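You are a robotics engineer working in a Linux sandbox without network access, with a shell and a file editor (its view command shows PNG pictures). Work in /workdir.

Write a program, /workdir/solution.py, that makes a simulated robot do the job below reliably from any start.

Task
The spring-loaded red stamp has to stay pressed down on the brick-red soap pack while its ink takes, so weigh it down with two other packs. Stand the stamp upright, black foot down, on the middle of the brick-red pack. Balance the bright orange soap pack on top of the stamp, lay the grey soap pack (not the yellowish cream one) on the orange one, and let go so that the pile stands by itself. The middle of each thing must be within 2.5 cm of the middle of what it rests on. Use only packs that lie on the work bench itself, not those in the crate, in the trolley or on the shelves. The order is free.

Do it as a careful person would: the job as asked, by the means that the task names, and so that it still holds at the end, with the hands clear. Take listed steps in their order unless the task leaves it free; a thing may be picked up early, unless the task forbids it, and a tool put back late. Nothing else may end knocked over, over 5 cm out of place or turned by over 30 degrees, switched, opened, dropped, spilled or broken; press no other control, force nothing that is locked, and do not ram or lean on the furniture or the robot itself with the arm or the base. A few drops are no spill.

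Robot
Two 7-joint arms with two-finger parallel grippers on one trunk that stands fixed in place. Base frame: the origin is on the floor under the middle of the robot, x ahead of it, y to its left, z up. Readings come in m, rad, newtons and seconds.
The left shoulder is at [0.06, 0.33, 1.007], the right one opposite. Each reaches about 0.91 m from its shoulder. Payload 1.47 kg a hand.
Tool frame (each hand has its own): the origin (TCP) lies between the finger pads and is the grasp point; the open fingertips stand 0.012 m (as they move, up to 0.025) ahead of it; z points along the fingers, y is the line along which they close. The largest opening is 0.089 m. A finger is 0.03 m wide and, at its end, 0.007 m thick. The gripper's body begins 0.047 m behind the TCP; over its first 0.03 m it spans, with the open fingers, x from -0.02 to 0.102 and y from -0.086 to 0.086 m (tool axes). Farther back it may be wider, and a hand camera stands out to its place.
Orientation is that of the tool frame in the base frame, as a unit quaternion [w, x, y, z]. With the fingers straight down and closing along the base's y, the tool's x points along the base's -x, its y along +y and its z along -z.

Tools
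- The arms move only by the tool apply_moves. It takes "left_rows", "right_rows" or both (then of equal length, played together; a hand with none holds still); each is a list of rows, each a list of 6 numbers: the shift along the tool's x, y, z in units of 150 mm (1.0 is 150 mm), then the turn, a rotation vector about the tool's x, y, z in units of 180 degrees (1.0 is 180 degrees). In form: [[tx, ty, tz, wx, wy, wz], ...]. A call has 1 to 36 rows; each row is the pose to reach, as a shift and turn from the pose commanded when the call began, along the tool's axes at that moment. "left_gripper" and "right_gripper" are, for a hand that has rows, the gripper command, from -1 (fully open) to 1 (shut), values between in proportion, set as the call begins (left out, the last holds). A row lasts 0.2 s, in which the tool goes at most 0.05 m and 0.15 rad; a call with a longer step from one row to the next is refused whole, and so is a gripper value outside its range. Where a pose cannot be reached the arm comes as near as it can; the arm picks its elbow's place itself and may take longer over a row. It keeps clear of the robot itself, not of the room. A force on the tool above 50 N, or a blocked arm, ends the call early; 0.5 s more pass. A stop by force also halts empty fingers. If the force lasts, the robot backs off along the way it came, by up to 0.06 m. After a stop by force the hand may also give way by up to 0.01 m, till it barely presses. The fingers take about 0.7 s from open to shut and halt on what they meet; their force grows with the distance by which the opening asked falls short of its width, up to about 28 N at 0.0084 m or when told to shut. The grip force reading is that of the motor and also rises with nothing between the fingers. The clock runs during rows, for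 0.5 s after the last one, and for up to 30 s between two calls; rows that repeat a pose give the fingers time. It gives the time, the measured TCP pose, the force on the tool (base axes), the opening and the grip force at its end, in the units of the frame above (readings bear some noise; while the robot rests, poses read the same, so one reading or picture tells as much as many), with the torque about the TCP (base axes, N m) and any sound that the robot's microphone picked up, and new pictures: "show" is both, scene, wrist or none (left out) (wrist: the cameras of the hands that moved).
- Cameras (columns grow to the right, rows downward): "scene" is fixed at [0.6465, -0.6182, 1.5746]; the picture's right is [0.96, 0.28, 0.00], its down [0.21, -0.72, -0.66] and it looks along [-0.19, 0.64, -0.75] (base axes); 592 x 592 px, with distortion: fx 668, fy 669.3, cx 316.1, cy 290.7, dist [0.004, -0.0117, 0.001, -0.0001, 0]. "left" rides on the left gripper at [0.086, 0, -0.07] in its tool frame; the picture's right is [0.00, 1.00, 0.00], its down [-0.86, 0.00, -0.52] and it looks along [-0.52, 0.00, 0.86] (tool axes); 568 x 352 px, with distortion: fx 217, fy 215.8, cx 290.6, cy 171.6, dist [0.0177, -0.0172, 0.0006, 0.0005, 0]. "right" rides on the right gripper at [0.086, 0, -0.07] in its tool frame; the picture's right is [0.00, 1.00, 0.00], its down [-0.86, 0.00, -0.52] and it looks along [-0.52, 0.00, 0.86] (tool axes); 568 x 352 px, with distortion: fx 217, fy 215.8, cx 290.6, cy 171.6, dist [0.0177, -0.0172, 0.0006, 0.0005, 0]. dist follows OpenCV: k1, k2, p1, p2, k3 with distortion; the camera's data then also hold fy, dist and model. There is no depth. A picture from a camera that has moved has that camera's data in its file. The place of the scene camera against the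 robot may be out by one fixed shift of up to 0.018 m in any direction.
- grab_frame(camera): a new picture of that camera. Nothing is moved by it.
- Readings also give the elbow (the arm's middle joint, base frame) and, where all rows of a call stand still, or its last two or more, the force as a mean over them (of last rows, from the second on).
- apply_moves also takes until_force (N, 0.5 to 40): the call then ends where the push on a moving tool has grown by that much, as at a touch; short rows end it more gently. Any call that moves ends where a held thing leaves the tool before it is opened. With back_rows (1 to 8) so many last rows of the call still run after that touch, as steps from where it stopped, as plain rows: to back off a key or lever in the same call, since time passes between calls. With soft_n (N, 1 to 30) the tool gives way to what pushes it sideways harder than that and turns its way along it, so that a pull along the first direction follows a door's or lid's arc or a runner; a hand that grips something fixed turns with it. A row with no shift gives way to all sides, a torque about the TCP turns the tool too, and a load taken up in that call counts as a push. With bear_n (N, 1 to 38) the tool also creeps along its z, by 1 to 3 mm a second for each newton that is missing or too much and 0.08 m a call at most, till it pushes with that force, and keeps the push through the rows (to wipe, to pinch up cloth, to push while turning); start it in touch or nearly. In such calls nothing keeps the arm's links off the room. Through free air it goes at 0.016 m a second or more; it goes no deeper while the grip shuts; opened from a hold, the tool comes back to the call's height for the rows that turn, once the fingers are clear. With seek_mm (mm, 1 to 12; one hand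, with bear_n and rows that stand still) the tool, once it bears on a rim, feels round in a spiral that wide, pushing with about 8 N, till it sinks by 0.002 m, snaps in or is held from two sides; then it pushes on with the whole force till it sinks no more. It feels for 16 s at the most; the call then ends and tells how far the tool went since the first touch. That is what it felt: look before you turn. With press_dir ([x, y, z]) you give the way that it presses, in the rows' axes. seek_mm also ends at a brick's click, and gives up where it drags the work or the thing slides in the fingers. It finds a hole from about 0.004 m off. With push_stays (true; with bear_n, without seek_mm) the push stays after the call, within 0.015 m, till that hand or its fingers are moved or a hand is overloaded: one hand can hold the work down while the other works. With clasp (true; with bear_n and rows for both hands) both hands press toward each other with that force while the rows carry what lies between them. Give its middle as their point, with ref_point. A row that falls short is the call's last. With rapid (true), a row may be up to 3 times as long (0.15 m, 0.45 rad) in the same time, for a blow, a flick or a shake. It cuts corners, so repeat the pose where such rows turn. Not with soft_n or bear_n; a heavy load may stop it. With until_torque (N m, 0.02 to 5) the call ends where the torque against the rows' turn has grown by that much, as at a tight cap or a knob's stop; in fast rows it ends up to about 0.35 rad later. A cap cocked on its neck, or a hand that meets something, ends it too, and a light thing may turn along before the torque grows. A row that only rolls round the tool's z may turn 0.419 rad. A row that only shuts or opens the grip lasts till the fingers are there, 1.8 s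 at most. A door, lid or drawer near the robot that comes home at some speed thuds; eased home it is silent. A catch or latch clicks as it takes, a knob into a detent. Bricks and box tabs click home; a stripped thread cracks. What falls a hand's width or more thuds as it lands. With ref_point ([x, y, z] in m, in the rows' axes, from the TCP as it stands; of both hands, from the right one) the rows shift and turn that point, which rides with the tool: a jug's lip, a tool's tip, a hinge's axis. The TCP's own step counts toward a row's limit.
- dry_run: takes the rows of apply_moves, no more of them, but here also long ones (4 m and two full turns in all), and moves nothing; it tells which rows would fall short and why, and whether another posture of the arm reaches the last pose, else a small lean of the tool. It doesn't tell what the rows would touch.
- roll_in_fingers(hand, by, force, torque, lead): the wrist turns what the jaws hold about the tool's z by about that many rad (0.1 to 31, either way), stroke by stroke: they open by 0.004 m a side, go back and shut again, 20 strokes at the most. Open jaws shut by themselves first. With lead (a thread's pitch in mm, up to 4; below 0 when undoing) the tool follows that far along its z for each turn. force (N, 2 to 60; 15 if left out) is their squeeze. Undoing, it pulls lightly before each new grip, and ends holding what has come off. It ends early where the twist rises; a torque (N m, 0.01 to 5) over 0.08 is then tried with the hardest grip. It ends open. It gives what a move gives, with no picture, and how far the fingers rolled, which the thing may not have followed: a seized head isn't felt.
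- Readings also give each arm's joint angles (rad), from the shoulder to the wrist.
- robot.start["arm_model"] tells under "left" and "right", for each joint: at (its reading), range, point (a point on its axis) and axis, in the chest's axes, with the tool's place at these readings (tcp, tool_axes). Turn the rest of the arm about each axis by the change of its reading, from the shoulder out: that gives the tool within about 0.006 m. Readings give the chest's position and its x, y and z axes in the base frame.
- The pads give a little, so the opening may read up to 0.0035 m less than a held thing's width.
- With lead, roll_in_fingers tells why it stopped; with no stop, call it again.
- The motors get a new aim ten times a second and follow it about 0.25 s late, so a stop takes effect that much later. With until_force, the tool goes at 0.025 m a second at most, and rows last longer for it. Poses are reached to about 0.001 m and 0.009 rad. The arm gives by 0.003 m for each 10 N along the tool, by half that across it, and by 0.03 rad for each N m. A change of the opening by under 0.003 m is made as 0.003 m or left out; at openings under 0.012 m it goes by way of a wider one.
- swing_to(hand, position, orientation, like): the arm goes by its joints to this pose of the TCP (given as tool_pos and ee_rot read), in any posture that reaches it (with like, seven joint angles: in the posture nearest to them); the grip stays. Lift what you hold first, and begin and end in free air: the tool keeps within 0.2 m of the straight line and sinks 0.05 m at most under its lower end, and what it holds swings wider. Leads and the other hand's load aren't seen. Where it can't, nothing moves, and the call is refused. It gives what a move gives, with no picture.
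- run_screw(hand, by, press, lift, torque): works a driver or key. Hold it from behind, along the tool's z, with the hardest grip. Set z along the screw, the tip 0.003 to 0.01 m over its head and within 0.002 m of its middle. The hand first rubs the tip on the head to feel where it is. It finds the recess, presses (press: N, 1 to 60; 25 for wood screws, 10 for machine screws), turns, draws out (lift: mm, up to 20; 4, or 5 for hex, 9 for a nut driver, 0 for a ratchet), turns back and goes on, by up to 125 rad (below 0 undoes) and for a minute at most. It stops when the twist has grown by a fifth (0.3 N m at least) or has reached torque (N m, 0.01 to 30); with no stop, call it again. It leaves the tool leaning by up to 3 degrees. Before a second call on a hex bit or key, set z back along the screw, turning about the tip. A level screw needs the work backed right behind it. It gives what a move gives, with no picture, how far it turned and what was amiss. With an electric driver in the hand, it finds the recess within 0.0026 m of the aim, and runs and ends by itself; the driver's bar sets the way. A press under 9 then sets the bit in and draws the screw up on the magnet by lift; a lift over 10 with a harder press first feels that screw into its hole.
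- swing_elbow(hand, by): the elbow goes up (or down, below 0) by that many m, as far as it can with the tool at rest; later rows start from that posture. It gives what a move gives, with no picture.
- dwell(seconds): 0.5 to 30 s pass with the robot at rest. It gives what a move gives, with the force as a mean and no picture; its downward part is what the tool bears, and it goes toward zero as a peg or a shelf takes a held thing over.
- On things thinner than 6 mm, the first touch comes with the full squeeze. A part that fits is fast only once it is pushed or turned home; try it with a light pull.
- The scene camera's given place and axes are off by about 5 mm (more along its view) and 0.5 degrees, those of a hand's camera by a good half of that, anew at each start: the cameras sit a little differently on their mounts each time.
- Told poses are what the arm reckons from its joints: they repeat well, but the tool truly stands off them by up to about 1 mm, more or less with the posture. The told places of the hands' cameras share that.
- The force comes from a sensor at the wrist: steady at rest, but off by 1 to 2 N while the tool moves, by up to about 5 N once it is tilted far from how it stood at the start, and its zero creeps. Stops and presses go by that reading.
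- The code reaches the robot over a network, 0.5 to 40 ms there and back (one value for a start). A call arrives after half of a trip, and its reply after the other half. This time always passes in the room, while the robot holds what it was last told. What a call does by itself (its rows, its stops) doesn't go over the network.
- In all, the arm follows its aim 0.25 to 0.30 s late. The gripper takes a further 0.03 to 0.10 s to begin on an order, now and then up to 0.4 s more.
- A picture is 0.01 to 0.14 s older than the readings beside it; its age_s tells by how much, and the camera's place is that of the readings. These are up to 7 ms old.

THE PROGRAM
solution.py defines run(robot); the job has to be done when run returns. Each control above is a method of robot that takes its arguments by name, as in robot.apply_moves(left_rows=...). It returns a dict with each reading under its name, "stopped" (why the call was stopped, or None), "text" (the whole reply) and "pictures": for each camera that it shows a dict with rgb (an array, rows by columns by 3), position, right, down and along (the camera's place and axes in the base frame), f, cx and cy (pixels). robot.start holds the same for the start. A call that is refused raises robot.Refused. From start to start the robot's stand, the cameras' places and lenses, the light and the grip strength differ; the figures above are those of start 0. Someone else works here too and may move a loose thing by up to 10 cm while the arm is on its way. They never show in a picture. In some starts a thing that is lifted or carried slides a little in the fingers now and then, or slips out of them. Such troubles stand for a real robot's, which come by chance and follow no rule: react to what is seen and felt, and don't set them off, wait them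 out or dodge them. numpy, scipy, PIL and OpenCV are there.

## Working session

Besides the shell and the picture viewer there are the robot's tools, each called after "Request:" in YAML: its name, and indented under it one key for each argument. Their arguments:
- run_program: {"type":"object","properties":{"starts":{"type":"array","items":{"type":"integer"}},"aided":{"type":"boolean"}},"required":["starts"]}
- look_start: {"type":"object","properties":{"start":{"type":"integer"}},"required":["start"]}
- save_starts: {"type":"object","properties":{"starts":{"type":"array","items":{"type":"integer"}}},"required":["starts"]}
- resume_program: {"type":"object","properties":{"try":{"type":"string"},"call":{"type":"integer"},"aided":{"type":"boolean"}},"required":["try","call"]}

Start 0 reads:
clock: 0.0
left_tool_pos: [0.3832, 0.0793, 1.1826]
left_ee_rot: [0.0, -0.001, 1.0, 0.0]
left_ft_force: [0.0, 0.0, 0.0]
left_moment: [0.0, 0.0, 0.0]
left_gripper_width: 0.0888
left_gripper_force: 0.1
left_joint angles: [0.63, -0.161, 0.026, 1.592, 0.003, 1.712, -2.485]
left_elbow: [0.0628, 0.326, 1.3052]
right_tool_pos: [0.3993, -0.2334, 1.1]
right_ee_rot: [0.0, -0.001, 1.0, 0.001]
right_ft_force: [0.0, 0.0, 0.0]
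right_moment: [0.0, 0.0, 0.0]
right_gripper_width: 0.0888
right_gripper_force: 0.1
right_joint angles: [1.354, -0.649, -0.74, 2.042, -0.421, 1.606, -2.433]
right_elbow: [0.063, -0.4809, 1.2638]
chest position: [-0.0, -0.0002, 1.0067]
chest axes: [[1.0, 0.0004, 0.0], [-0.0004, 1.0, 0.0], [0.0, 0.0, 1.0]]
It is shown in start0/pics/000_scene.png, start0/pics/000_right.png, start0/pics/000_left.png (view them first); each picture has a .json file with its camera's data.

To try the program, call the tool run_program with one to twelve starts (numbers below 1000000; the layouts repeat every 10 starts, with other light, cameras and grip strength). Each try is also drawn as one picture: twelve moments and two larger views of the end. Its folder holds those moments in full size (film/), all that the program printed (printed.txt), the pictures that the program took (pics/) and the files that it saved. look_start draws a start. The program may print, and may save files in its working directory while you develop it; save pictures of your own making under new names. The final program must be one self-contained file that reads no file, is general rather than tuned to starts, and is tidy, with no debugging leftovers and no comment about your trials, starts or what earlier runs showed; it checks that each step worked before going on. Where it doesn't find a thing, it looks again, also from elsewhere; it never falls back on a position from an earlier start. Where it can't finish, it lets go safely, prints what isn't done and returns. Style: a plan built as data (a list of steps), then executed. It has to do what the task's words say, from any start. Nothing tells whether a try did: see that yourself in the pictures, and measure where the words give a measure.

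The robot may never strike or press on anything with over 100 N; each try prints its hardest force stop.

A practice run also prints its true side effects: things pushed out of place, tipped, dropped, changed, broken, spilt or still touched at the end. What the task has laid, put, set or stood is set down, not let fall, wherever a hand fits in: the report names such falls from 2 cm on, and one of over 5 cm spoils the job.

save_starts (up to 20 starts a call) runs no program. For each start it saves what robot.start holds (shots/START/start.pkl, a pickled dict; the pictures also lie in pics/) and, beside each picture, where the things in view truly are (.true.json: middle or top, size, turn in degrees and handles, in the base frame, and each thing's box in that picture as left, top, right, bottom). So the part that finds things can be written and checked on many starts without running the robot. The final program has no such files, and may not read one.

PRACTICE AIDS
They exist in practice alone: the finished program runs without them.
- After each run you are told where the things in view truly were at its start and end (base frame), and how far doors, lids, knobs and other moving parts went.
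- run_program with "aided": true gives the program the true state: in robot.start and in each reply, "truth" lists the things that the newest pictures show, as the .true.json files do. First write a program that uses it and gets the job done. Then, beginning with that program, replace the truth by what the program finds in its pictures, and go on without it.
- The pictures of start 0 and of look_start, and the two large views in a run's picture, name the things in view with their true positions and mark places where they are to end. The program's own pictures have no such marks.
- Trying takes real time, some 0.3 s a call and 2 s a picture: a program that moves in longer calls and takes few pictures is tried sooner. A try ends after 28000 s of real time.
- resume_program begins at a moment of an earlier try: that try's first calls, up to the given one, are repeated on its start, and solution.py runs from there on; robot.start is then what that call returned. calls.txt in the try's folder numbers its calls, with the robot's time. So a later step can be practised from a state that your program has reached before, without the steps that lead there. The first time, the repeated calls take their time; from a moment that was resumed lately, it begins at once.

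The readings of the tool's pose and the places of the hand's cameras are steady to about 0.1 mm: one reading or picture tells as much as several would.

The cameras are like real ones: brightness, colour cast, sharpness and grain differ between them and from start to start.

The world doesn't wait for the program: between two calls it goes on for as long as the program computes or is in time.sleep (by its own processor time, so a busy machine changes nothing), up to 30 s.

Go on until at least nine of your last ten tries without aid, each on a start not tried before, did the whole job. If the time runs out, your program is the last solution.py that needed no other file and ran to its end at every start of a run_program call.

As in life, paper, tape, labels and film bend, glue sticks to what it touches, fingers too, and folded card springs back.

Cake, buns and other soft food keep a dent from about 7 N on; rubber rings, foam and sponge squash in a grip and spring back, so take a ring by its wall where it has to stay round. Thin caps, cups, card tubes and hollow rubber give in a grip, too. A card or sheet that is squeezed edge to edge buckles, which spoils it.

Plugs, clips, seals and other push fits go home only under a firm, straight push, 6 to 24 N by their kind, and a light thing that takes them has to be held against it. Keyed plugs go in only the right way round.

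```bash
cd /workdir; ls -laR . | head -50; cat start0/pics/*.json
```

```text
.:
total 16
drwxr-xr-x  4 agent agent 4096 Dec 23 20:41 .
drwxr-xr-x 22 root  root  4096 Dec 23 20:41 ..
drwxr-xr-x  2 agent agent 4096 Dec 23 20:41 pics
drwxr-xr-x  3 agent agent 4096 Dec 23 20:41 start0

./pics:
total 8
drwxr-xr-x 2 agent agent 4096 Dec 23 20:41 .
drwxr-xr-x 4 agent agent 4096 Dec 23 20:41 ..

./start0:
total 12
drwxr-xr-x 3 agent agent 4096 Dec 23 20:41 .
drwxr-xr-x 4 agent agent 4096 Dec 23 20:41 ..
drwxr-xr-x 2 agent agent 4096 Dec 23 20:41 pics

./start0/pics:
total 992
drwxr-xr-x 2 agent agent   4096 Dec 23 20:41 .
drwxr-xr-x 3 agent agent   4096 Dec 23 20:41 ..
-rw-r--r-- 1 agent agent    272 Jan  1  1970 000_left.json
-rw-r--r-- 1 agent agent 248032 Jan  1  1970 000_left.png
-rw-r--r-- 1 agent agent    273 Jan  1  1970 000_right.json
-rw-r--r-- 1 agent agent 296792 Jan  1  1970 000_right.png
-rw-r--r-- 1 agent agent    274 Jan  1  1970 000_scene.json
-rw-r--r-- 1 agent agent 443483 Jan  1  1970 000_scene.png
{"position": [0.2972, 0.0796, 1.2526], "right": [-0.0014, 1.0, 0.001], "down": [0.8552, 0.0006, 0.5182], "along": [0.5182, 0.0016, -0.8552], "f": 217.0, "cx": 290.6, "cy": 171.6, "fy": 215.8, "dist": [0.0177, -0.0172, 0.0006, 0.0005, 0], "model": "radial", "age_s": 0.027}{"position": [0.3131, -0.2338, 1.1699], "right": [-0.0016, 1.0, 0.0013], "down": [0.8555, 0.0006, 0.5178], "along": [0.5178, 0.002, -0.8555], "f": 217.0, "cx": 290.6, "cy": 171.6, "fy": 215.8, "dist": [0.0177, -0.0172, 0.0006, 0.0005, 0], "model": "radial", "age_s": 0.025}{"position": [0.6465, -0.6182, 1.5746], "right": [0.9586, 0.2848, 0.0], "down": [0.2129, -0.7165, -0.6643], "along": [-0.1892, 0.6368, -0.7475], "f": 668.0, "cx": 316.1, "cy": 290.7, "fy": 669.3, "dist": [0.004, -0.0117, 0.001, -0.0001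, 0], "model": "radial", "age_s": 0.08}
```

View /workdir/start0/pics/000_scene.png

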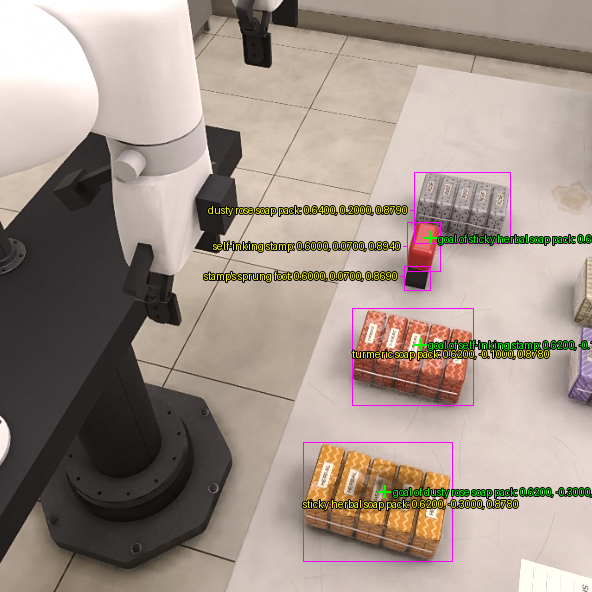

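View /workdir/start0/pics/000_right.png

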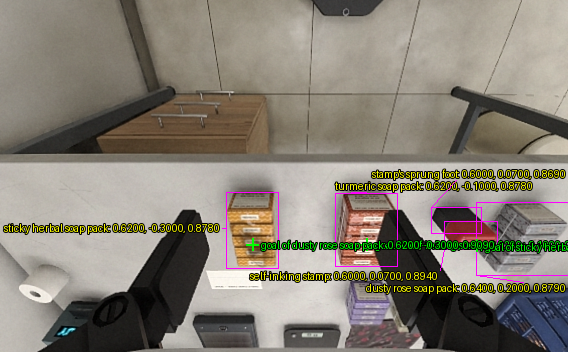

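View /workdir/start0/pics/000_left.png

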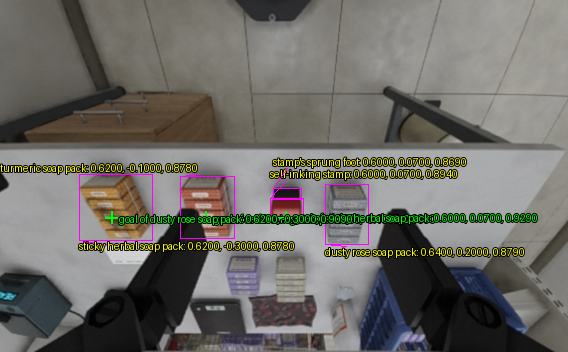

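Request:
save_starts:
  starts: [0,1,2,3,4,5,6,7,8,9,10,11,12,13,14,15,16,17,18,19]

```text
shots/0: start.pkl, pics/000_scene.true.json, pics/000_right.true.json, pics/000_left.true.json
shots/1: start.pkl, pics/000_scene.true.json, pics/000_right.true.json, pics/000_left.true.json
shots/2: start.pkl, pics/000_scene.true.json, pics/000_right.true.json, pics/000_left.true.json
shots/3: start.pkl, pics/000_scene.true.json, pics/000_right.true.json, pics/000_left.true.json
shots/4: start.pkl, pics/000_scene.true.json, pics/000_right.true.json, pics/000_left.true.json
shots/5: start.pkl, pics/000_scene.true.json, pics/000_right.true.json, pics/000_left.true.json
shots/6: start.pkl, pics/000_scene.true.json, pics/000_right.true.json, pics/000_left.true.json
shots/7: start.pkl, pics/000_scene.true.json, pics/000_right.true.json, pics/000_left.true.json
shots/8: start.pkl, pics/000_scene.true.json, pics/000_right.true.json, pics/000_left.true.json
shots/9: start.pkl, pics/000_scene.true.json, pics/000_right.true.json, pics/000_left.true.json
shots/10: start.pkl, pics/000_scene.true.json, pics/000_right.true.json, pics/000_left.true.json
shots/11: start.pkl, pics/000_scene.true.json, pics/000_right.true.json, pics/000_left.true.json
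shots/12: start.pkl, pics/000_scene.true.json, pics/000_right.true.json, pics/000_left.true.json
shots/13: start.pkl, pics/000_scene.true.json, pics/000_right.true.json, pics/000_left.true.json
shots/14: start.pkl, pics/000_scene.true.json, pics/000_right.true.json, pics/000_left.true.json
shots/15: start.pkl, pics/000_scene.true.json, pics/000_right.true.json, pics/000_left.true.json
shots/16: start.pkl, pics/000_scene.true.json, pics/000_right.true.json, pics/000_left.true.json
shots/17: start.pkl, pics/000_scene.true.json, pics/000_right.true.json, pics/000_left.true.json
shots/18: start.pkl, pics/000_scene.true.json, pics/000_right.true.json, pics/000_left.true.json
shots/19: start.pkl, pics/000_scene.true.json, pics/000_right.true.json, pics/000_left.true.json
```

```bash
cd /workdir; ls -R . | head -60; nproc; free -g; python3 -c "import cv2, scipy, numpy, sys; print(cv2.__version__, scipy.__version__, numpy.__version__, sys.version)"; pip list 2>/dev/null
```

```text
.:
pics
shots
start0

./pics:

./shots:
0
1
10
11
12
13
14
15
16
17
18
19
2
3
4
5
6
7
8
9

./shots/0:
pics
start.pkl

./shots/0/pics:
000_left.json
000_left.png
000_left.true.json
000_right.json
000_right.png
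000_right.true.json
000_scene.json
000_scene.png
000_scene.true.json

./shots/1:
pics
start.pkl

./shots/1/pics:
000_left.json
000_left.png
000_left.true.json
000_right.json
000_right.png
000_right.true.json
000_scene.json
000_scene.png
000_scene.true.json

./shots/10:
2
               total        used        free      shared  buff/cache   available
Mem:               3           0           3           0           0           3
Swap:              0           0           0
4.12.0 1.16.1 2.3.5 3.13.15 (main, Aug  5 2026, 12:25:43) [GCC 15.3.0]
```

```bash
cd /workdir; cat shots/0/pics/000_scene.true.json; echo; cat shots/0/pics/000_left.true.json; echo; python3 -c "
import pickle
s=pickle.load(open('shots/0/start.pkl','rb'))
for k,v in s.items():
    if k=='pictures':
        for c,p in v.items(): print(c,{a:(b if a!='rgb' else b.shape) for a,b in p.items()})
    else: print(k,v)
"
```

```text
{"time_s": 0.0, "things": [{"name": "self-inking stamp", "centre": [0.6, 0.07, 0.894], "size": [0.064, 0.036, 0.064], "yaw": 90.0, "tilt": 0, "foot_top_z": [0.862, 0.926], "box": [407, 222, 440, 271]}, {"name": "turmeric soap pack", "centre": [0.62, -0.1, 0.878], "size": [0.081, 0.138, 0.056], "yaw": 90.0, "tilt": 0, "foot_top_z": [0.85, 0.906], "box": [352, 308, 473, 405]}, {"name": "sticky herbal soap pack", "centre": [0.62, -0.3, 0.878], "size": [0.076, 0.145, 0.056], "yaw": 90.0, "tilt": 0, "foot_top_z": [0.85, 0.906], "box": [303, 442, 452, 561]}, {"name": "dusty rose soap pack", "centre": [0.64, 0.2, 0.879], "size": [0.072, 0.132, 0.059], "yaw": 90.0, "tilt": 0, "foot_top_z": [0.85, 0.909], "box": [414, 172, 510, 243]}, {"name": "stamp's sprung foot", "centre": [0.6, 0.07, 0.869], "moves": "slides", "axis": [0.0, 0.0, 1.0], "now": -0.0, "shut_open": [0.0, 0.012], "box": [404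, 266, 430, 290]}]}
{"time_s": 0.0, "things": [{"name": "self-inking stamp", "centre": [0.6, 0.07, 0.894], "size": [0.064, 0.036, 0.064], "yaw": 90.0, "tilt": 0, "foot_top_z": [0.862, 0.926], "box": [270, 198, 303, 220]}, {"name": "turmeric soap pack", "centre": [0.62, -0.1, 0.878], "size": [0.081, 0.138, 0.056], "yaw": 90.0, "tilt": 0, "foot_top_z": [0.85, 0.906], "box": [180, 176, 234, 238]}, {"name": "sticky herbal soap pack", "centre": [0.62, -0.3, 0.878], "size": [0.076, 0.145, 0.056], "yaw": 90.0, "tilt": 0, "foot_top_z": [0.85, 0.906], "box": [79, 174, 152, 240]}, {"name": "dusty rose soap pack", "centre": [0.64, 0.2, 0.879], "size": [0.072, 0.132, 0.059], "yaw": 90.0, "tilt": 0, "foot_top_z": [0.85, 0.909], "box": [325, 184, 368, 244]}, {"name": "stamp's sprung foot", "centre": [0.6, 0.07, 0.869], "moves": "slides", "axis": [0.0, 0.0, 1.0], "now": -0.0, "shut_open": [0.0, 0.012], "box": [273, 188, 301, 199]}]}
stopped None
text clock: 0.0
left_tool_pos: [0.3832, 0.0793, 1.1826]
left_ee_rot: [0.0, -0.001, 1.0, 0.0]
left_ft_force: [0.0, 0.0, 0.0]
left_moment: [0.0, 0.0, 0.0]
left_gripper_width: 0.0888
left_gripper_force: 0.1
left_joint angles: [0.63, -0.161, 0.026, 1.592, 0.003, 1.712, -2.485]
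left_elbow: [0.0628, 0.326, 1.3052]
right_tool_pos: [0.3993, -0.2334, 1.1]
right_ee_rot: [0.0, -0.001, 1.0, 0.001]
right_ft_force: [0.0, 0.0, 0.0]
right_moment: [0.0, 0.0, 0.0]
right_gripper_width: 0.0888
right_gripper_force: 0.1
right_joint angles: [1.354, -0.649, -0.74, 2.042, -0.421, 1.606, -2.433]
right_elbow: [0.063, -0.4809, 1.2638]
chest position: [-0.0, -0.0002, 1.0067]
chest axes: [[1.0, 0.0004, 0.0], [-0.0004, 1.0, 0.0], [0.0, 0.0, 1.0]]
clock 0.0
left_tool_pos [0.3832, 0.0793, 1.1826]
left_ee_rot [0.0, -0.001, 1.0, 0.0]
left_ft_force [0.0, 0.0, 0.0]
left_moment [0.0, 0.0, 0.0]
left_gripper_width 0.0888
left_gripper_force 0.1
left_joint angles [0.63, -0.161, 0.026, 1.592, 0.003, 1.712, -2.485]
left_elbow [0.0628, 0.326, 1.3052]
right_tool_pos [0.3993, -0.2334, 1.1]
right_ee_rot [0.0, -0.001, 1.0, 0.001]
right_ft_force [0.0, 0.0, 0.0]
right_moment [0.0, 0.0, 0.0]
right_gripper_width 0.0888
right_gripper_force 0.1
right_joint angles [1.354, -0.649, -0.74, 2.042, -0.421, 1.606, -2.433]
right_elbow [0.063, -0.4809, 1.2638]
chest position [-0.0, -0.0002, 1.0067]
chest axes [[1.0, 0.0004, 0.0], [-0.0004, 1.0, 0.0], [0.0, 0.0, 1.0]]
scene {'position': array([ 0.6465, -0.6182,  1.5746]), 'right': array([0.9586, 0.2848, 0.    ]), 'down': array([ 0.2129, -0.7165, -0.6643]), 'along': array([-0.1892,  0.6368, -0.7475]), 'f': 668.0, 'cx': 316.1, 'cy': 290.7, 'fy': 669.3, 'dist': array([ 0.004 , -0.0117,  0.001 , -0.0001,  0.    ]), 'model': 'radial', 'age_s': 0.08, 'rgb': (592, 592, 3)}
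right {'position': array([ 0.3131, -0.2338,  1.1699]), 'right': array([-0.0016,  1.    ,  0.0013]), 'down': array([8.555e-01, 6.000e-04, 5.178e-01]), 'along': array([ 0.5178,  0.002 , -0.8555]), 'f': 217.0, 'cx': 290.6, 'cy': 171.6, 'fy': 215.8, 'dist': array([ 0.0177, -0.0172,  0.0006,  0.0005,  0.    ]), 'model': 'radial', 'age_s': 0.025, 'rgb': (352, 568, 3)}
left {'position': array([0.2972, 0.0796, 1.2526]), 'right': array([-0.0014,  1.    ,  0.001 ]), 'down': array([8.552e-01, 6.000e-04, 5.182e-01]), 'along': array([ 0.5182,  0.0016, -0.8552]), 'f': 217.0, 'cx': 290.6, 'cy': 171.6, 'fy': 215.8, 'dist': array([ 0.0177, -0.0172,  0.0006,  0.0005,  0.    ]), 'model': 'radial', 'age_s': 0.027, 'rgb': (352, 568, 3)}
arm_model {'left': {'at': [0.63076, -0.16092, 0.02548, 1.59104, 0.00314, 1.71147, -2.48465], 'range': [[-3.05433, 3.05433], [-2.02458, 2.05949], [-3.05433, 3.05433], [-0.05236, 3.15905], [-3.05433, 3.05433], [-1.65806, 3.10669], [-3.05433, 3.05433]], 'point': [[0.06, 0.33, 0.0], [0.06, 0.33, 0.0], [0.0221, 0.3577, 0.2892], [0.0631, 0.3261, 0.2976], [0.323, 0.1255, 0.4224], [0.323, 0.1255, 0.4224], [0.3832, 0.0792, 0.3254]], 'axis': [[0.0, 0.0, -1.0], [0.5898, 0.8076, 0.0], [0.1294, -0.0945, -0.9871], [0.6099, 0.7925, 0.0041], [-0.7843, 0.6043, -0.1401], [0.6102, 0.7922, 0.001], [-0.0006, -0.0008, 1.0]], 'slides': [False, False, False, False, False, False, False], 'tcp': [0.3833, 0.0793, 0.1756], 'tool_axes': [[-1.0, -0.0006, -0.0006], [-0.0006, 1.0, 0.0008], [0.0006, 0.0008, -1.0]]}, 'right': {'at': [1.35385, -0.64979, -0.74019, 2.04291, -0.41975, 1.60605, -2.43299], 'range': [[-3.05433, 3.05433], [-2.02458, 2.05949], [-3.05433, 3.05433], [-0.05236, 3.15905], [-3.05433, 3.05433], [-1.65806, 3.10669], [-3.05433, 3.05433]], 'point': [[0.06, -0.33, 0.0], [0.06,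 -0.33, 0.0], [0.0219, -0.5031, 0.2333], [0.0631, -0.4806, 0.2567], [0.3415, -0.2834, 0.3397], [0.3415, -0.2834, 0.3397], [0.3992, -0.2338, 0.2427]], 'axis': [[0.0, 0.0, 1.0], [-0.9766, 0.2152, 0.0], [-0.1302, -0.5909, 0.7962], [-0.6054, 0.6833, 0.4081], [0.7585, 0.6507, 0.0358], [-0.6511, 0.759, 0.0009], [-0.0001, 0.001, -1.0]], 'slides': [False, False, False, False, False, False, False], 'tcp': [0.3992, -0.2337, 0.0929], 'tool_axes': [[-1.0, -0.0006, 0.0001], [-0.0006, 1.0, 0.001], [-0.0001, 0.001, -1.0]]}}
```

```bash
cd /workdir; mkdir -p my; python3 -c "
from PIL import Image
for name,rng in (('a',range(0,6)),('b',range(6,12))):
    W=Image.new('RGB',(592*3,592*2))
    for j,i in enumerate(rng):
        W.paste(Image.open(f'shots/{i}/pics/000_scene.png'),((j%3)*592,(j//3)*592))
    W.save(f'my/scene_{name}.png')
"
```

```text
(no output)
```

View /workdir/my/scene_a.png

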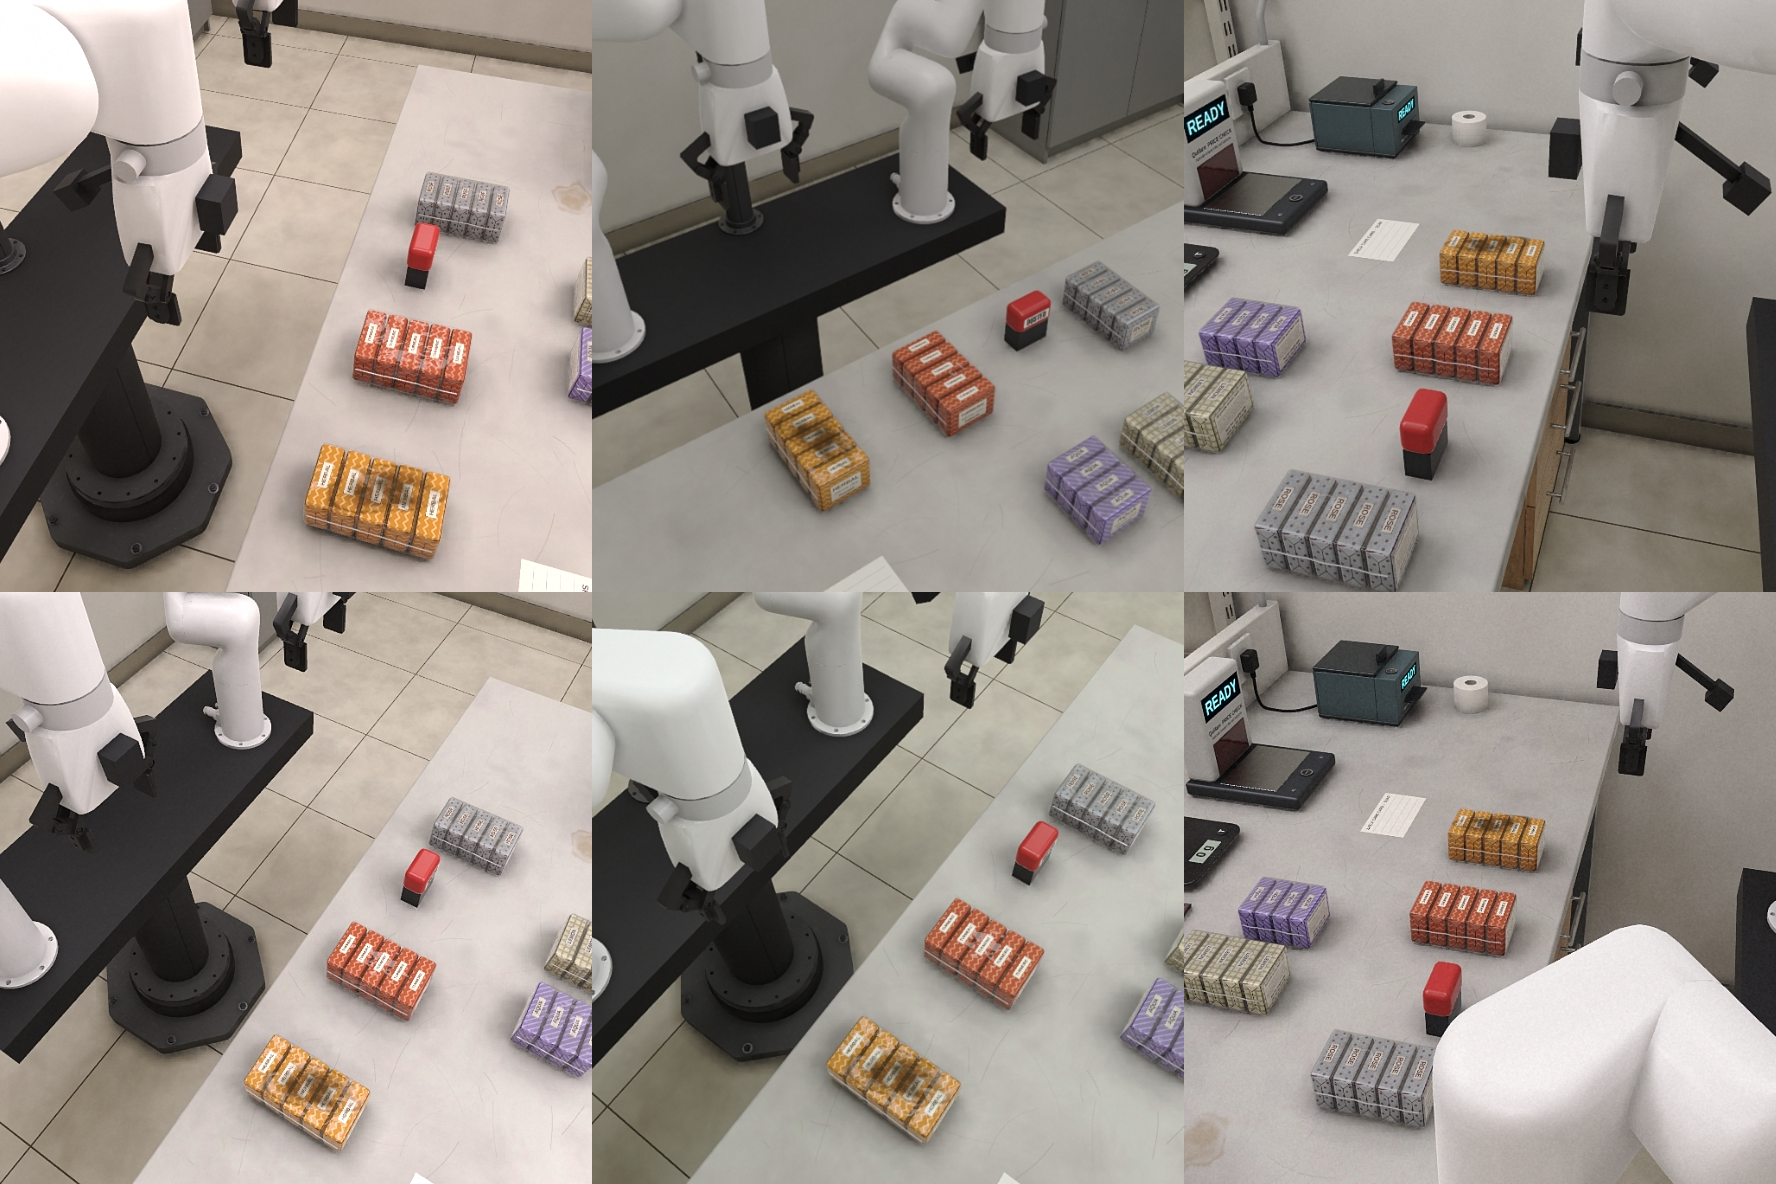

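View /workdir/my/scene_b.png

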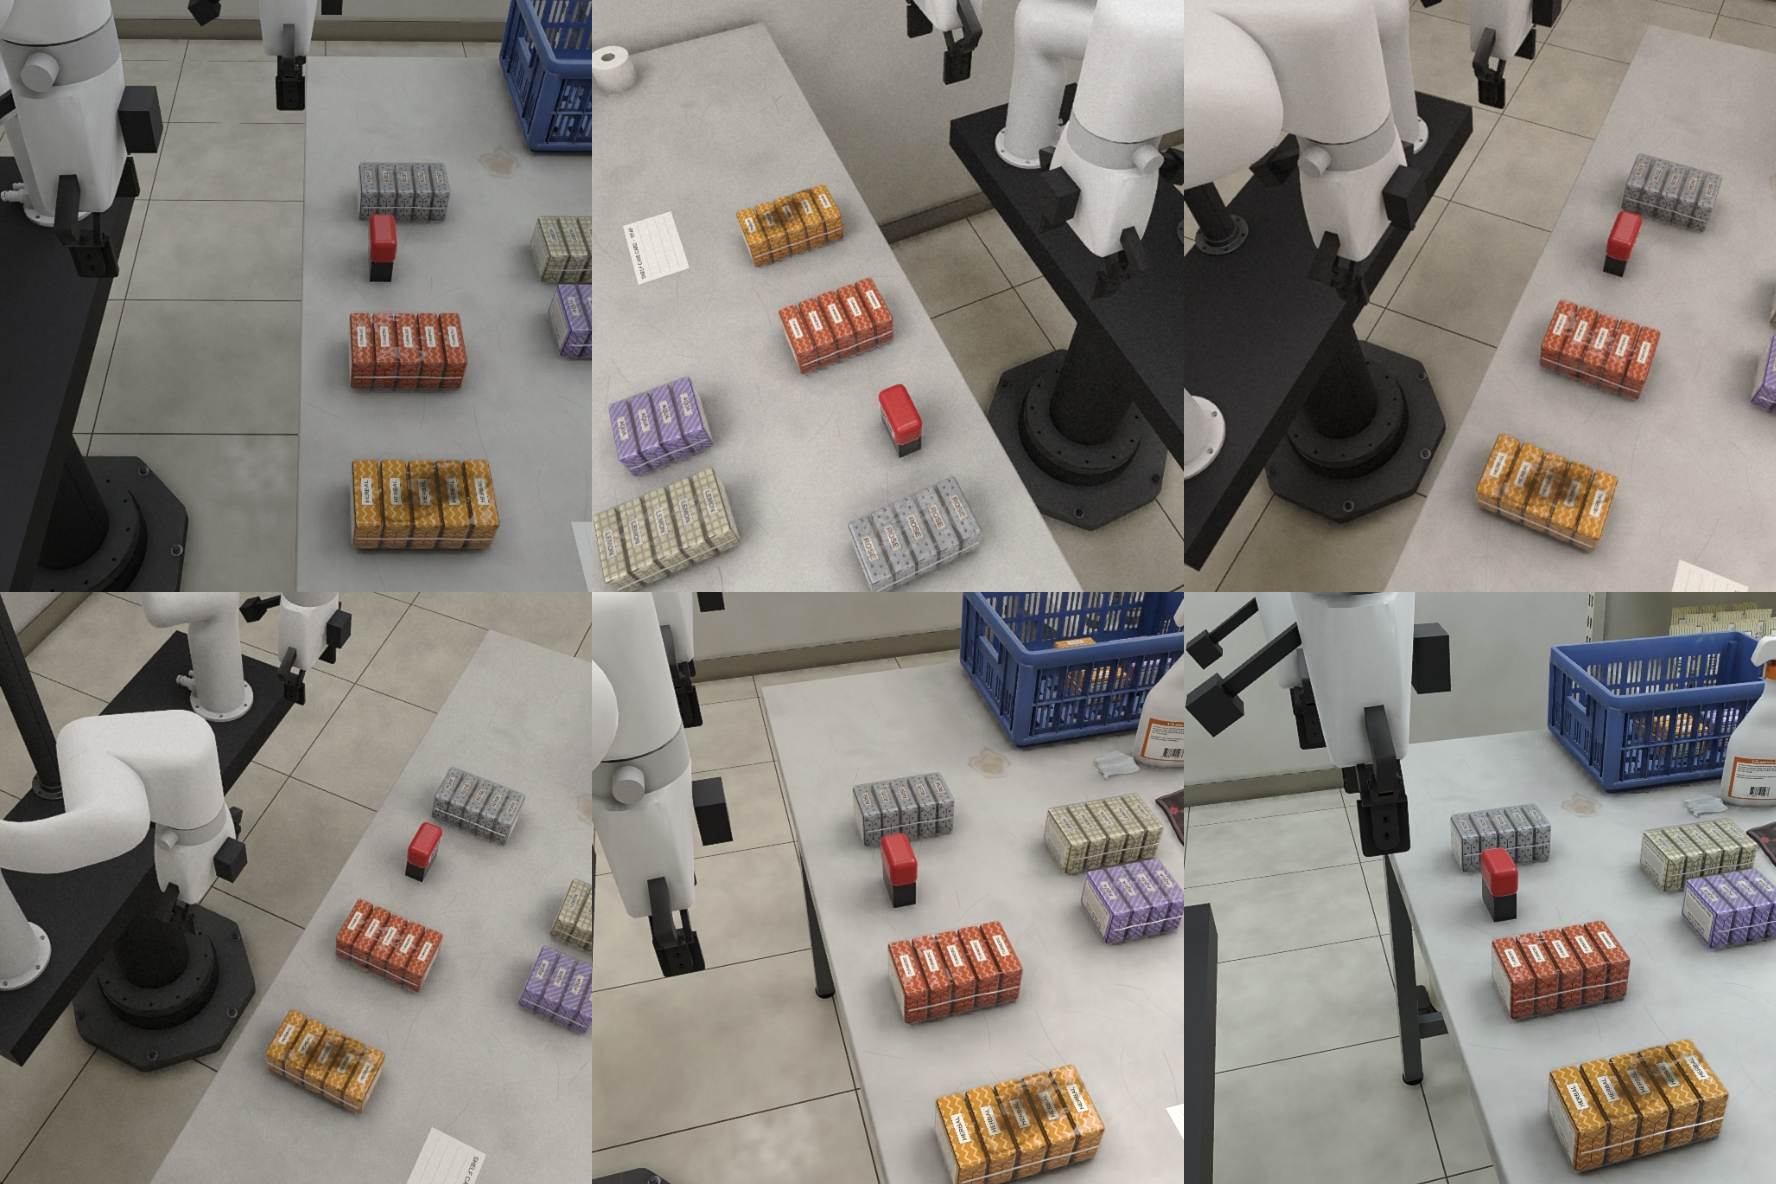

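```bash
cd /workdir; python3 -c "
import json,pickle
for i in range(20):
    th={}
    for c in ('scene','left','right'):
        for t in json.load(open(f'shots/{i}/pics/000_{c}.true.json'))['things']: th[t['name']]=t
    s=pickle.load(open(f'shots/{i}/start.pkl','rb'))
    print(i,'L',s['left_tool_pos'],s['left_ee_rot'],'R',s['right_tool_pos'],s['right_ee_rot'],'chest',s['chest position'], 'cam', s['pictures']['scene']['position'], s['pictures']['left']['rgb'].shape, s['pictures']['left']['f'], s['pictures']['right']['f'])
    for n,t in th.items():
        if 'size' in t: print('    ',n,t['centre'],t['size'],t['yaw'],t['tilt'],t['foot_top_z'])
"
```

```text
0 L [0.3832, 0.0793, 1.1826] [0.0, -0.001, 1.0, 0.0] R [0.3993, -0.2334, 1.1] [0.0, -0.001, 1.0, 0.001] chest [-0.0, -0.0002, 1.0067] cam [ 0.6465 -0.6182  1.5746] (352, 568, 3) 217.0 217.0
     self-inking stamp [0.6, 0.07, 0.894] [0.064, 0.036, 0.064] 90.0 0 [0.862, 0.926]
     turmeric soap pack [0.62, -0.1, 0.878] [0.081, 0.138, 0.056] 90.0 0 [0.85, 0.906]
     sticky herbal soap pack [0.62, -0.3, 0.878] [0.076, 0.145, 0.056] 90.0 0 [0.85, 0.906]
     dusty rose soap pack [0.64, 0.2, 0.879] [0.072, 0.132, 0.059] 90.0 0 [0.85, 0.909]
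1 L [0.4004, 0.232, 1.1005] [0.0, 0.0, 1.0, 0.0] R [0.3642, -0.1439, 1.1504] [0.0, 0.0, 1.0, 0.0] chest [-0.0, -0.0, 1.007] cam [ 1.1978 -0.4843  1.7423] (352, 568, 3) 217.0 217.0
     self-inking stamp [0.55, 0.17, 0.894] [0.064, 0.036, 0.064] 90.0 0 [0.862, 0.926]
     turmeric soap pack [0.57, 0.0, 0.878] [0.081, 0.138, 0.056] 90.0 0 [0.85, 0.906]
     sticky herbal soap pack [0.57, -0.2, 0.878] [0.076, 0.145, 0.056] 90.0 0 [0.85, 0.906]
     dusty rose soap pack [0.59, 0.3, 0.879] [0.072, 0.132, 0.059] 90.0 0 [0.85, 0.909]
2 L [0.3723, 0.1219, 1.1226] [0.0, -0.001, 1.0, 0.0] R [0.4038, -0.2253, 1.1063] [0.001, -0.002, 1.0, 0.0] chest [0.0, -0.0001, 1.007] cam [0.3395 0.6591 1.4478] (352, 568, 3) 217.0 217.0
     self-inking stamp [0.55, 0.12, 0.894] [0.064, 0.036, 0.064] 90.0 0 [0.862, 0.926]
     turmeric soap pack [0.57, -0.05, 0.878] [0.081, 0.138, 0.056] 90.0 0 [0.85, 0.906]
     sticky herbal soap pack [0.57, -0.25, 0.878] [0.076, 0.145, 0.056] 90.0 0 [0.85, 0.906]
     dusty rose soap pack [0.59, 0.25, 0.879] [0.072, 0.132, 0.059] 90.0 0 [0.85, 0.909]
3 L [0.369, 0.131, 1.1891] [0.0, -0.001, 1.0, -0.001] R [0.3254, -0.2182, 1.1612] [-0.001, -0.001, 1.0, 0.0] chest [-0.0001, -0.0, 1.007] cam [ 0.7413 -0.4833  1.6674] (352, 568, 3) 217.0 217.0
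     self-inking stamp [0.6, 0.07, 0.894] [0.064, 0.036, 0.064] 90.0 0 [0.862, 0.926]
     turmeric soap pack [0.62, -0.1, 0.878] [0.081, 0.138, 0.056] 90.0 0 [0.85, 0.906]
     sticky herbal soap pack [0.62, -0.3, 0.878] [0.076, 0.145, 0.056] 90.0 0 [0.85, 0.906]
     dusty rose soap pack [0.64, 0.2, 0.879] [0.072, 0.132, 0.059] 90.0 0 [0.85, 0.909]
4 L [0.4008, 0.2329, 1.0911] [0.0, -0.001, 1.0, 0.0] R [0.3561, -0.1624, 1.0905] [0.0, -0.001, 1.0, 0.0] chest [-0.0, -0.0001, 1.007] cam [ 0.6955 -0.3635  1.6763] (352, 568, 3) 217.0 217.0
     self-inking stamp [0.55, 0.17, 0.894] [0.064, 0.036, 0.064] 90.0 0 [0.862, 0.926]
     turmeric soap pack [0.57, 0.0, 0.878] [0.081, 0.138, 0.056] 90.0 0 [0.85, 0.906]
     sticky herbal soap pack [0.57, -0.2, 0.878] [0.076, 0.145, 0.056] 90.0 0 [0.85, 0.906]
     dusty rose soap pack [0.59, 0.3, 0.879] [0.072, 0.132, 0.059] 90.0 0 [0.85, 0.909]
5 L [0.3573, 0.5981, 1.0986] [0.0, 0.0, 1.0, 0.0] R [0.3634, -0.1462, 1.1265] [0.0, -0.001, 1.0, 0.0] chest [-0.0, 0.0002, 1.0069] cam [0.3038 0.8231 1.6519] (352, 568, 3) 217.0 217.0
     self-inking stamp [0.55, 0.12, 0.894] [0.064, 0.036, 0.064] 90.0 0 [0.862, 0.926]
     turmeric soap pack [0.57, -0.05, 0.878] [0.081, 0.138, 0.056] 90.0 0 [0.85, 0.906]
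     sticky herbal soap pack [0.57, -0.25, 0.878] [0.076, 0.145, 0.056] 90.0 0 [0.85, 0.906]
     dusty rose soap pack [0.59, 0.25, 0.879] [0.072, 0.132, 0.059] 90.0 0 [0.85, 0.909]
6 L [0.4794, 0.0996, 1.133] [0.0, 0.0, 1.0, 0.0] R [0.3371, -0.1989, 1.1755] [0.0, 0.0, 1.0, 0.0] chest [-0.0002, -0.0001, 1.007] cam [ 0.5068 -0.6329  1.5763] (352, 568, 3) 217.0 217.0
     self-inking stamp [0.6, 0.07, 0.894] [0.064, 0.036, 0.064] 90.0 0 [0.862, 0.926]
     turmeric soap pack [0.62, -0.1, 0.878] [0.081, 0.138, 0.056] 90.0 0 [0.85, 0.906]
     sticky herbal soap pack [0.62, -0.3, 0.878] [0.076, 0.145, 0.056] 90.0 0 [0.85, 0.906]
     dusty rose soap pack [0.64, 0.2, 0.879] [0.072, 0.132, 0.059] 90.0 0 [0.85, 0.909]
7 L [0.3503, 0.1743, 1.1144] [0.001, 0.0, 1.0, 0.0] R [0.3775, -0.1036, 1.1893] [0.0, 0.0, 1.0, 0.0] chest [-0.0001, 0.0001, 1.007] cam [0.6889 0.4992 1.6525] (352, 568, 3) 217.0 217.0
     self-inking stamp [0.55, 0.17, 0.894] [0.064, 0.036, 0.064] 90.0 0 [0.862, 0.926]
     turmeric soap pack [0.57, 0.0, 0.878] [0.081, 0.138, 0.056] 90.0 0 [0.85, 0.906]
     sticky herbal soap pack [0.57, -0.2, 0.878] [0.076, 0.145, 0.056] 90.0 0 [0.85, 0.906]
     dusty rose soap pack [0.59, 0.3, 0.879] [0.072, 0.132, 0.059] 90.0 0 [0.85, 0.909]
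8 L [0.3727, 0.1214, 1.1291] [0.001, 0.0, 1.0, -0.001] R [0.3523, -0.1713, 1.1176] [0.0, 0.0, 1.0, 0.0] chest [0.0001, 0.0001, 1.007] cam [ 0.6182 -0.4908  1.6422] (352, 568, 3) 217.0 217.0
     self-inking stamp [0.55, 0.12, 0.894] [0.064, 0.036, 0.064] 90.0 0 [0.862, 0.926]
     turmeric soap pack [0.57, -0.05, 0.878] [0.081, 0.138, 0.056] 90.0 0 [0.85, 0.906]
     sticky herbal soap pack [0.57, -0.25, 0.878] [0.076, 0.145, 0.056] 90.0 0 [0.85, 0.906]
     dusty rose soap pack [0.59, 0.25, 0.879] [0.072, 0.132, 0.059] 90.0 0 [0.85, 0.909]
9 L [0.3634, 0.1454, 1.0888] [0.0, -0.001, 1.0, 0.0] R [0.4305, -0.2505, 1.0896] [0.002, -0.002, 1.0, 0.002] chest [-0.0001, -0.0002, 1.007] cam [ 0.8125 -0.6695  1.9528] (352, 568, 3) 217.0 217.0
     self-inking stamp [0.6, 0.07, 0.894] [0.064, 0.036, 0.064] 90.0 0 [0.862, 0.926]
     turmeric soap pack [0.62, -0.1, 0.878] [0.081, 0.138, 0.056] 90.0 0 [0.85, 0.906]
     sticky herbal soap pack [0.62, -0.3, 0.878] [0.076, 0.145, 0.056] 90.0 0 [0.85, 0.906]
     dusty rose soap pack [0.64, 0.2, 0.879] [0.072, 0.132, 0.059] 90.0 0 [0.85, 0.909]
10 L [0.3834, 0.08, 1.1718] [0.0, 0.0, 1.0, 0.0] R [0.3553, -0.1643, 1.1044] [0.0, -0.001, 1.0, 0.0] chest [0.0001, 0.0, 1.007] cam [ 0.4114 -0.6325  1.559 ] (352, 568, 3) 217.0 217.0
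     self-inking stamp [0.6, 0.07, 0.894] [0.064, 0.036, 0.064] 90.0 0 [0.862, 0.926]
     turmeric soap pack [0.62, -0.1, 0.878] [0.081, 0.138, 0.056] 90.0 0 [0.85, 0.906]
     sticky herbal soap pack [0.62, -0.3, 0.878] [0.076, 0.145, 0.056] 90.0 0 [0.85, 0.906]
     dusty rose soap pack [0.64, 0.2, 0.879] [0.072, 0.132, 0.059] 90.0 0 [0.85, 0.909]
11 L [0.3443, 0.1862, 1.125] [0.001, 0.0, 1.0, 0.0] R [0.3688, -0.1318, 1.1751] [0.0, -0.001, 1.0, 0.0] chest [-0.0001, 0.0, 1.0069] cam [ 0.3217 -0.6209  1.4235] (352, 568, 3) 217.0 217.0
     self-inking stamp [0.55, 0.17, 0.894] [0.064, 0.036, 0.064] 90.0 0 [0.862, 0.926]
     turmeric soap pack [0.57, 0.0, 0.878] [0.081, 0.138, 0.056] 90.0 0 [0.85, 0.906]
     sticky herbal soap pack [0.57, -0.2, 0.878] [0.076, 0.145, 0.056] 90.0 0 [0.85, 0.906]
     dusty rose soap pack [0.59, 0.3, 0.879] [0.072, 0.132, 0.059] 90.0 0 [0.85, 0.909]
12 L [0.3639, 0.1454, 1.1366] [-0.001, 0.0, 1.0, 0.0] R [0.3453, -0.184, 1.184] [0.0, -0.001, 1.0, 0.0] chest [0.0001, 0.0001, 1.0068] cam [ 0.7484 -0.451   1.6287] (352, 568, 3) 217.0 217.0
     self-inking stamp [0.55, 0.12, 0.894] [0.064, 0.036, 0.064] 90.0 0 [0.862, 0.926]
     turmeric soap pack [0.57, -0.05, 0.878] [0.081, 0.138, 0.056] 90.0 0 [0.85, 0.906]
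     sticky herbal soap pack [0.57, -0.25, 0.878] [0.076, 0.145, 0.056] 90.0 0 [0.85, 0.906]
     dusty rose soap pack [0.59, 0.25, 0.879] [0.072, 0.132, 0.059] 90.0 0 [0.85, 0.909]
13 L [0.3602, 0.1534, 1.1157] [0.0, 0.0, 1.0, 0.0] R [0.3594, -0.1548, 1.1622] [0.0, -0.001, 1.0, 0.0] chest [-0.0001, 0.0001, 1.007] cam [0.6141 0.6175 1.4486] (352, 568, 3) 217.0 217.0
     self-inking stamp [0.6, 0.07, 0.894] [0.064, 0.036, 0.064] 90.0 0 [0.862, 0.926]
     turmeric soap pack [0.62, -0.1, 0.878] [0.081, 0.138, 0.056] 90.0 0 [0.85, 0.906]
     sticky herbal soap pack [0.62, -0.3, 0.878] [0.076, 0.145, 0.056] 90.0 0 [0.85, 0.906]
     dusty rose soap pack [0.64, 0.2, 0.879] [0.072, 0.132, 0.059] 90.0 0 [0.85, 0.909]
14 L [0.3388, 0.1965, 1.1775] [0.001, -0.001, 1.0, 0.001] R [0.3629, -0.1486, 1.1177] [0.001, 0.0, 1.0, 0.0] chest [-0.0, 0.0001, 1.007] cam [ 0.6832 -0.5007  1.5667] (352, 568, 3) 217.0 217.0
     self-inking stamp [0.55, 0.17, 0.894] [0.064, 0.036, 0.064] 90.0 0 [0.862, 0.926]
     turmeric soap pack [0.57, 0.0, 0.878] [0.081, 0.138, 0.056] 90.0 0 [0.85, 0.906]
     sticky herbal soap pack [0.57, -0.2, 0.878] [0.076, 0.145, 0.056] 90.0 0 [0.85, 0.906]
     dusty rose soap pack [0.59, 0.3, 0.879] [0.072, 0.132, 0.059] 90.0 0 [0.85, 0.909]
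15 L [0.417, 0.2, 1.1221] [-0.001, 0.0, 1.0, 0.001] R [0.3618, -0.15, 1.1758] [0.0, 0.0, 1.0, 0.0] chest [-0.0, -0.0002, 1.007] cam [ 0.9618 -0.206   1.6282] (352, 568, 3) 217.0 217.0
     self-inking stamp [0.55, 0.12, 0.894] [0.064, 0.036, 0.064] 90.0 0 [0.862, 0.926]
     turmeric soap pack [0.57, -0.05, 0.878] [0.081, 0.138, 0.056] 90.0 0 [0.85, 0.906]
     sticky herbal soap pack [0.57, -0.25, 0.878] [0.076, 0.145, 0.056] 90.0 0 [0.85, 0.906]
     dusty rose soap pack [0.59, 0.25, 0.879] [0.072, 0.132, 0.059] 90.0 0 [0.85, 0.909]
16 L [0.3779, 0.5735, 1.0909] [0.0, 0.0, 1.0, 0.0] R [0.3455, -0.1823, 1.175] [-0.001, -0.002, 1.0, 0.0] chest [-0.0001, 0.0002, 1.0071] cam [ 0.7176 -0.6545  1.5305] (352, 568, 3) 217.0 217.0
     self-inking stamp [0.6, 0.07, 0.894] [0.064, 0.036, 0.064] 90.0 0 [0.862, 0.926]
     turmeric soap pack [0.62, -0.1, 0.878] [0.081, 0.138, 0.056] 90.0 0 [0.85, 0.906]
     sticky herbal soap pack [0.62, -0.3, 0.878] [0.076, 0.145, 0.056] 90.0 0 [0.85, 0.906]
     dusty rose soap pack [0.64, 0.2, 0.879] [0.072, 0.132, 0.059] 90.0 0 [0.85, 0.909]
17 L [0.3443, 0.1864, 1.1966] [0.0, 0.0, 1.0, 0.001] R [0.3807, -0.0909, 1.122] [0.0, 0.0, 1.0, 0.0] chest [0.0, -0.0, 1.0069] cam [ 0.6523 -0.4801  1.5983] (352, 568, 3) 217.0 217.0
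     self-inking stamp [0.55, 0.17, 0.894] [0.064, 0.036, 0.064] 90.0 0 [0.862, 0.926]
     turmeric soap pack [0.57, 0.0, 0.878] [0.081, 0.138, 0.056] 90.0 0 [0.85, 0.906]
     sticky herbal soap pack [0.57, -0.2, 0.878] [0.076, 0.145, 0.056] 90.0 0 [0.85, 0.906]
     dusty rose soap pack [0.59, 0.3, 0.879] [0.072, 0.132, 0.059] 90.0 0 [0.85, 0.909]
18 L [0.3535, 0.1693, 1.136] [0.0, 0.0, 1.0, 0.0] R [0.3433, -0.1881, 1.1285] [0.0, 0.0, 1.0, 0.0] chest [0.0, 0.0001, 1.0071] cam [ 0.444  -0.5938  1.5586] (352, 568, 3) 217.0 217.0
     self-inking stamp [0.55, 0.12, 0.894] [0.064, 0.036, 0.064] 90.0 0 [0.862, 0.926]
     turmeric soap pack [0.57, -0.05, 0.878] [0.081, 0.138, 0.056] 90.0 0 [0.85, 0.906]
     sticky herbal soap pack [0.57, -0.25, 0.878] [0.076, 0.145, 0.056] 90.0 0 [0.85, 0.906]
     dusty rose soap pack [0.59, 0.25, 0.879] [0.072, 0.132, 0.059] 90.0 0 [0.85, 0.909]
19 L [0.3627, 0.1474, 1.1735] [0.0, 0.0, 1.0, 0.0] R [0.4283, -0.2552, 1.1457] [0.0, 0.0, 1.0, 0.0] chest [-0.0, 0.0002, 1.0071] cam [0.5444 0.6189 1.4548] (352, 568, 3) 217.0 217.0
     self-inking stamp [0.6, 0.07, 0.894] [0.064, 0.036, 0.064] 90.0 0 [0.862, 0.926]
     turmeric soap pack [0.62, -0.1, 0.878] [0.081, 0.138, 0.056] 90.0 0 [0.85, 0.906]
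     sticky herbal soap pack [0.62, -0.3, 0.878] [0.076, 0.145, 0.056] 90.0 0 [0.85, 0.906]
     dusty rose soap pack [0.64, 0.2, 0.879] [0.072, 0.132, 0.059] 90.0 0 [0.85, 0.909]
```

```bash
cd /workdir; python3 -c "
from PIL import Image
W=Image.new('RGB',(600*3,380*4))
for j in range(6):
    for k,c in enumerate(('left','right')):
        W.paste(Image.open(f'shots/{j}/pics/000_{c}.png'),((j%3)*600,((j//3)*2+k)*380))
W.save(f'my/wrist_a.png')
"
```

```text
(no output)
```

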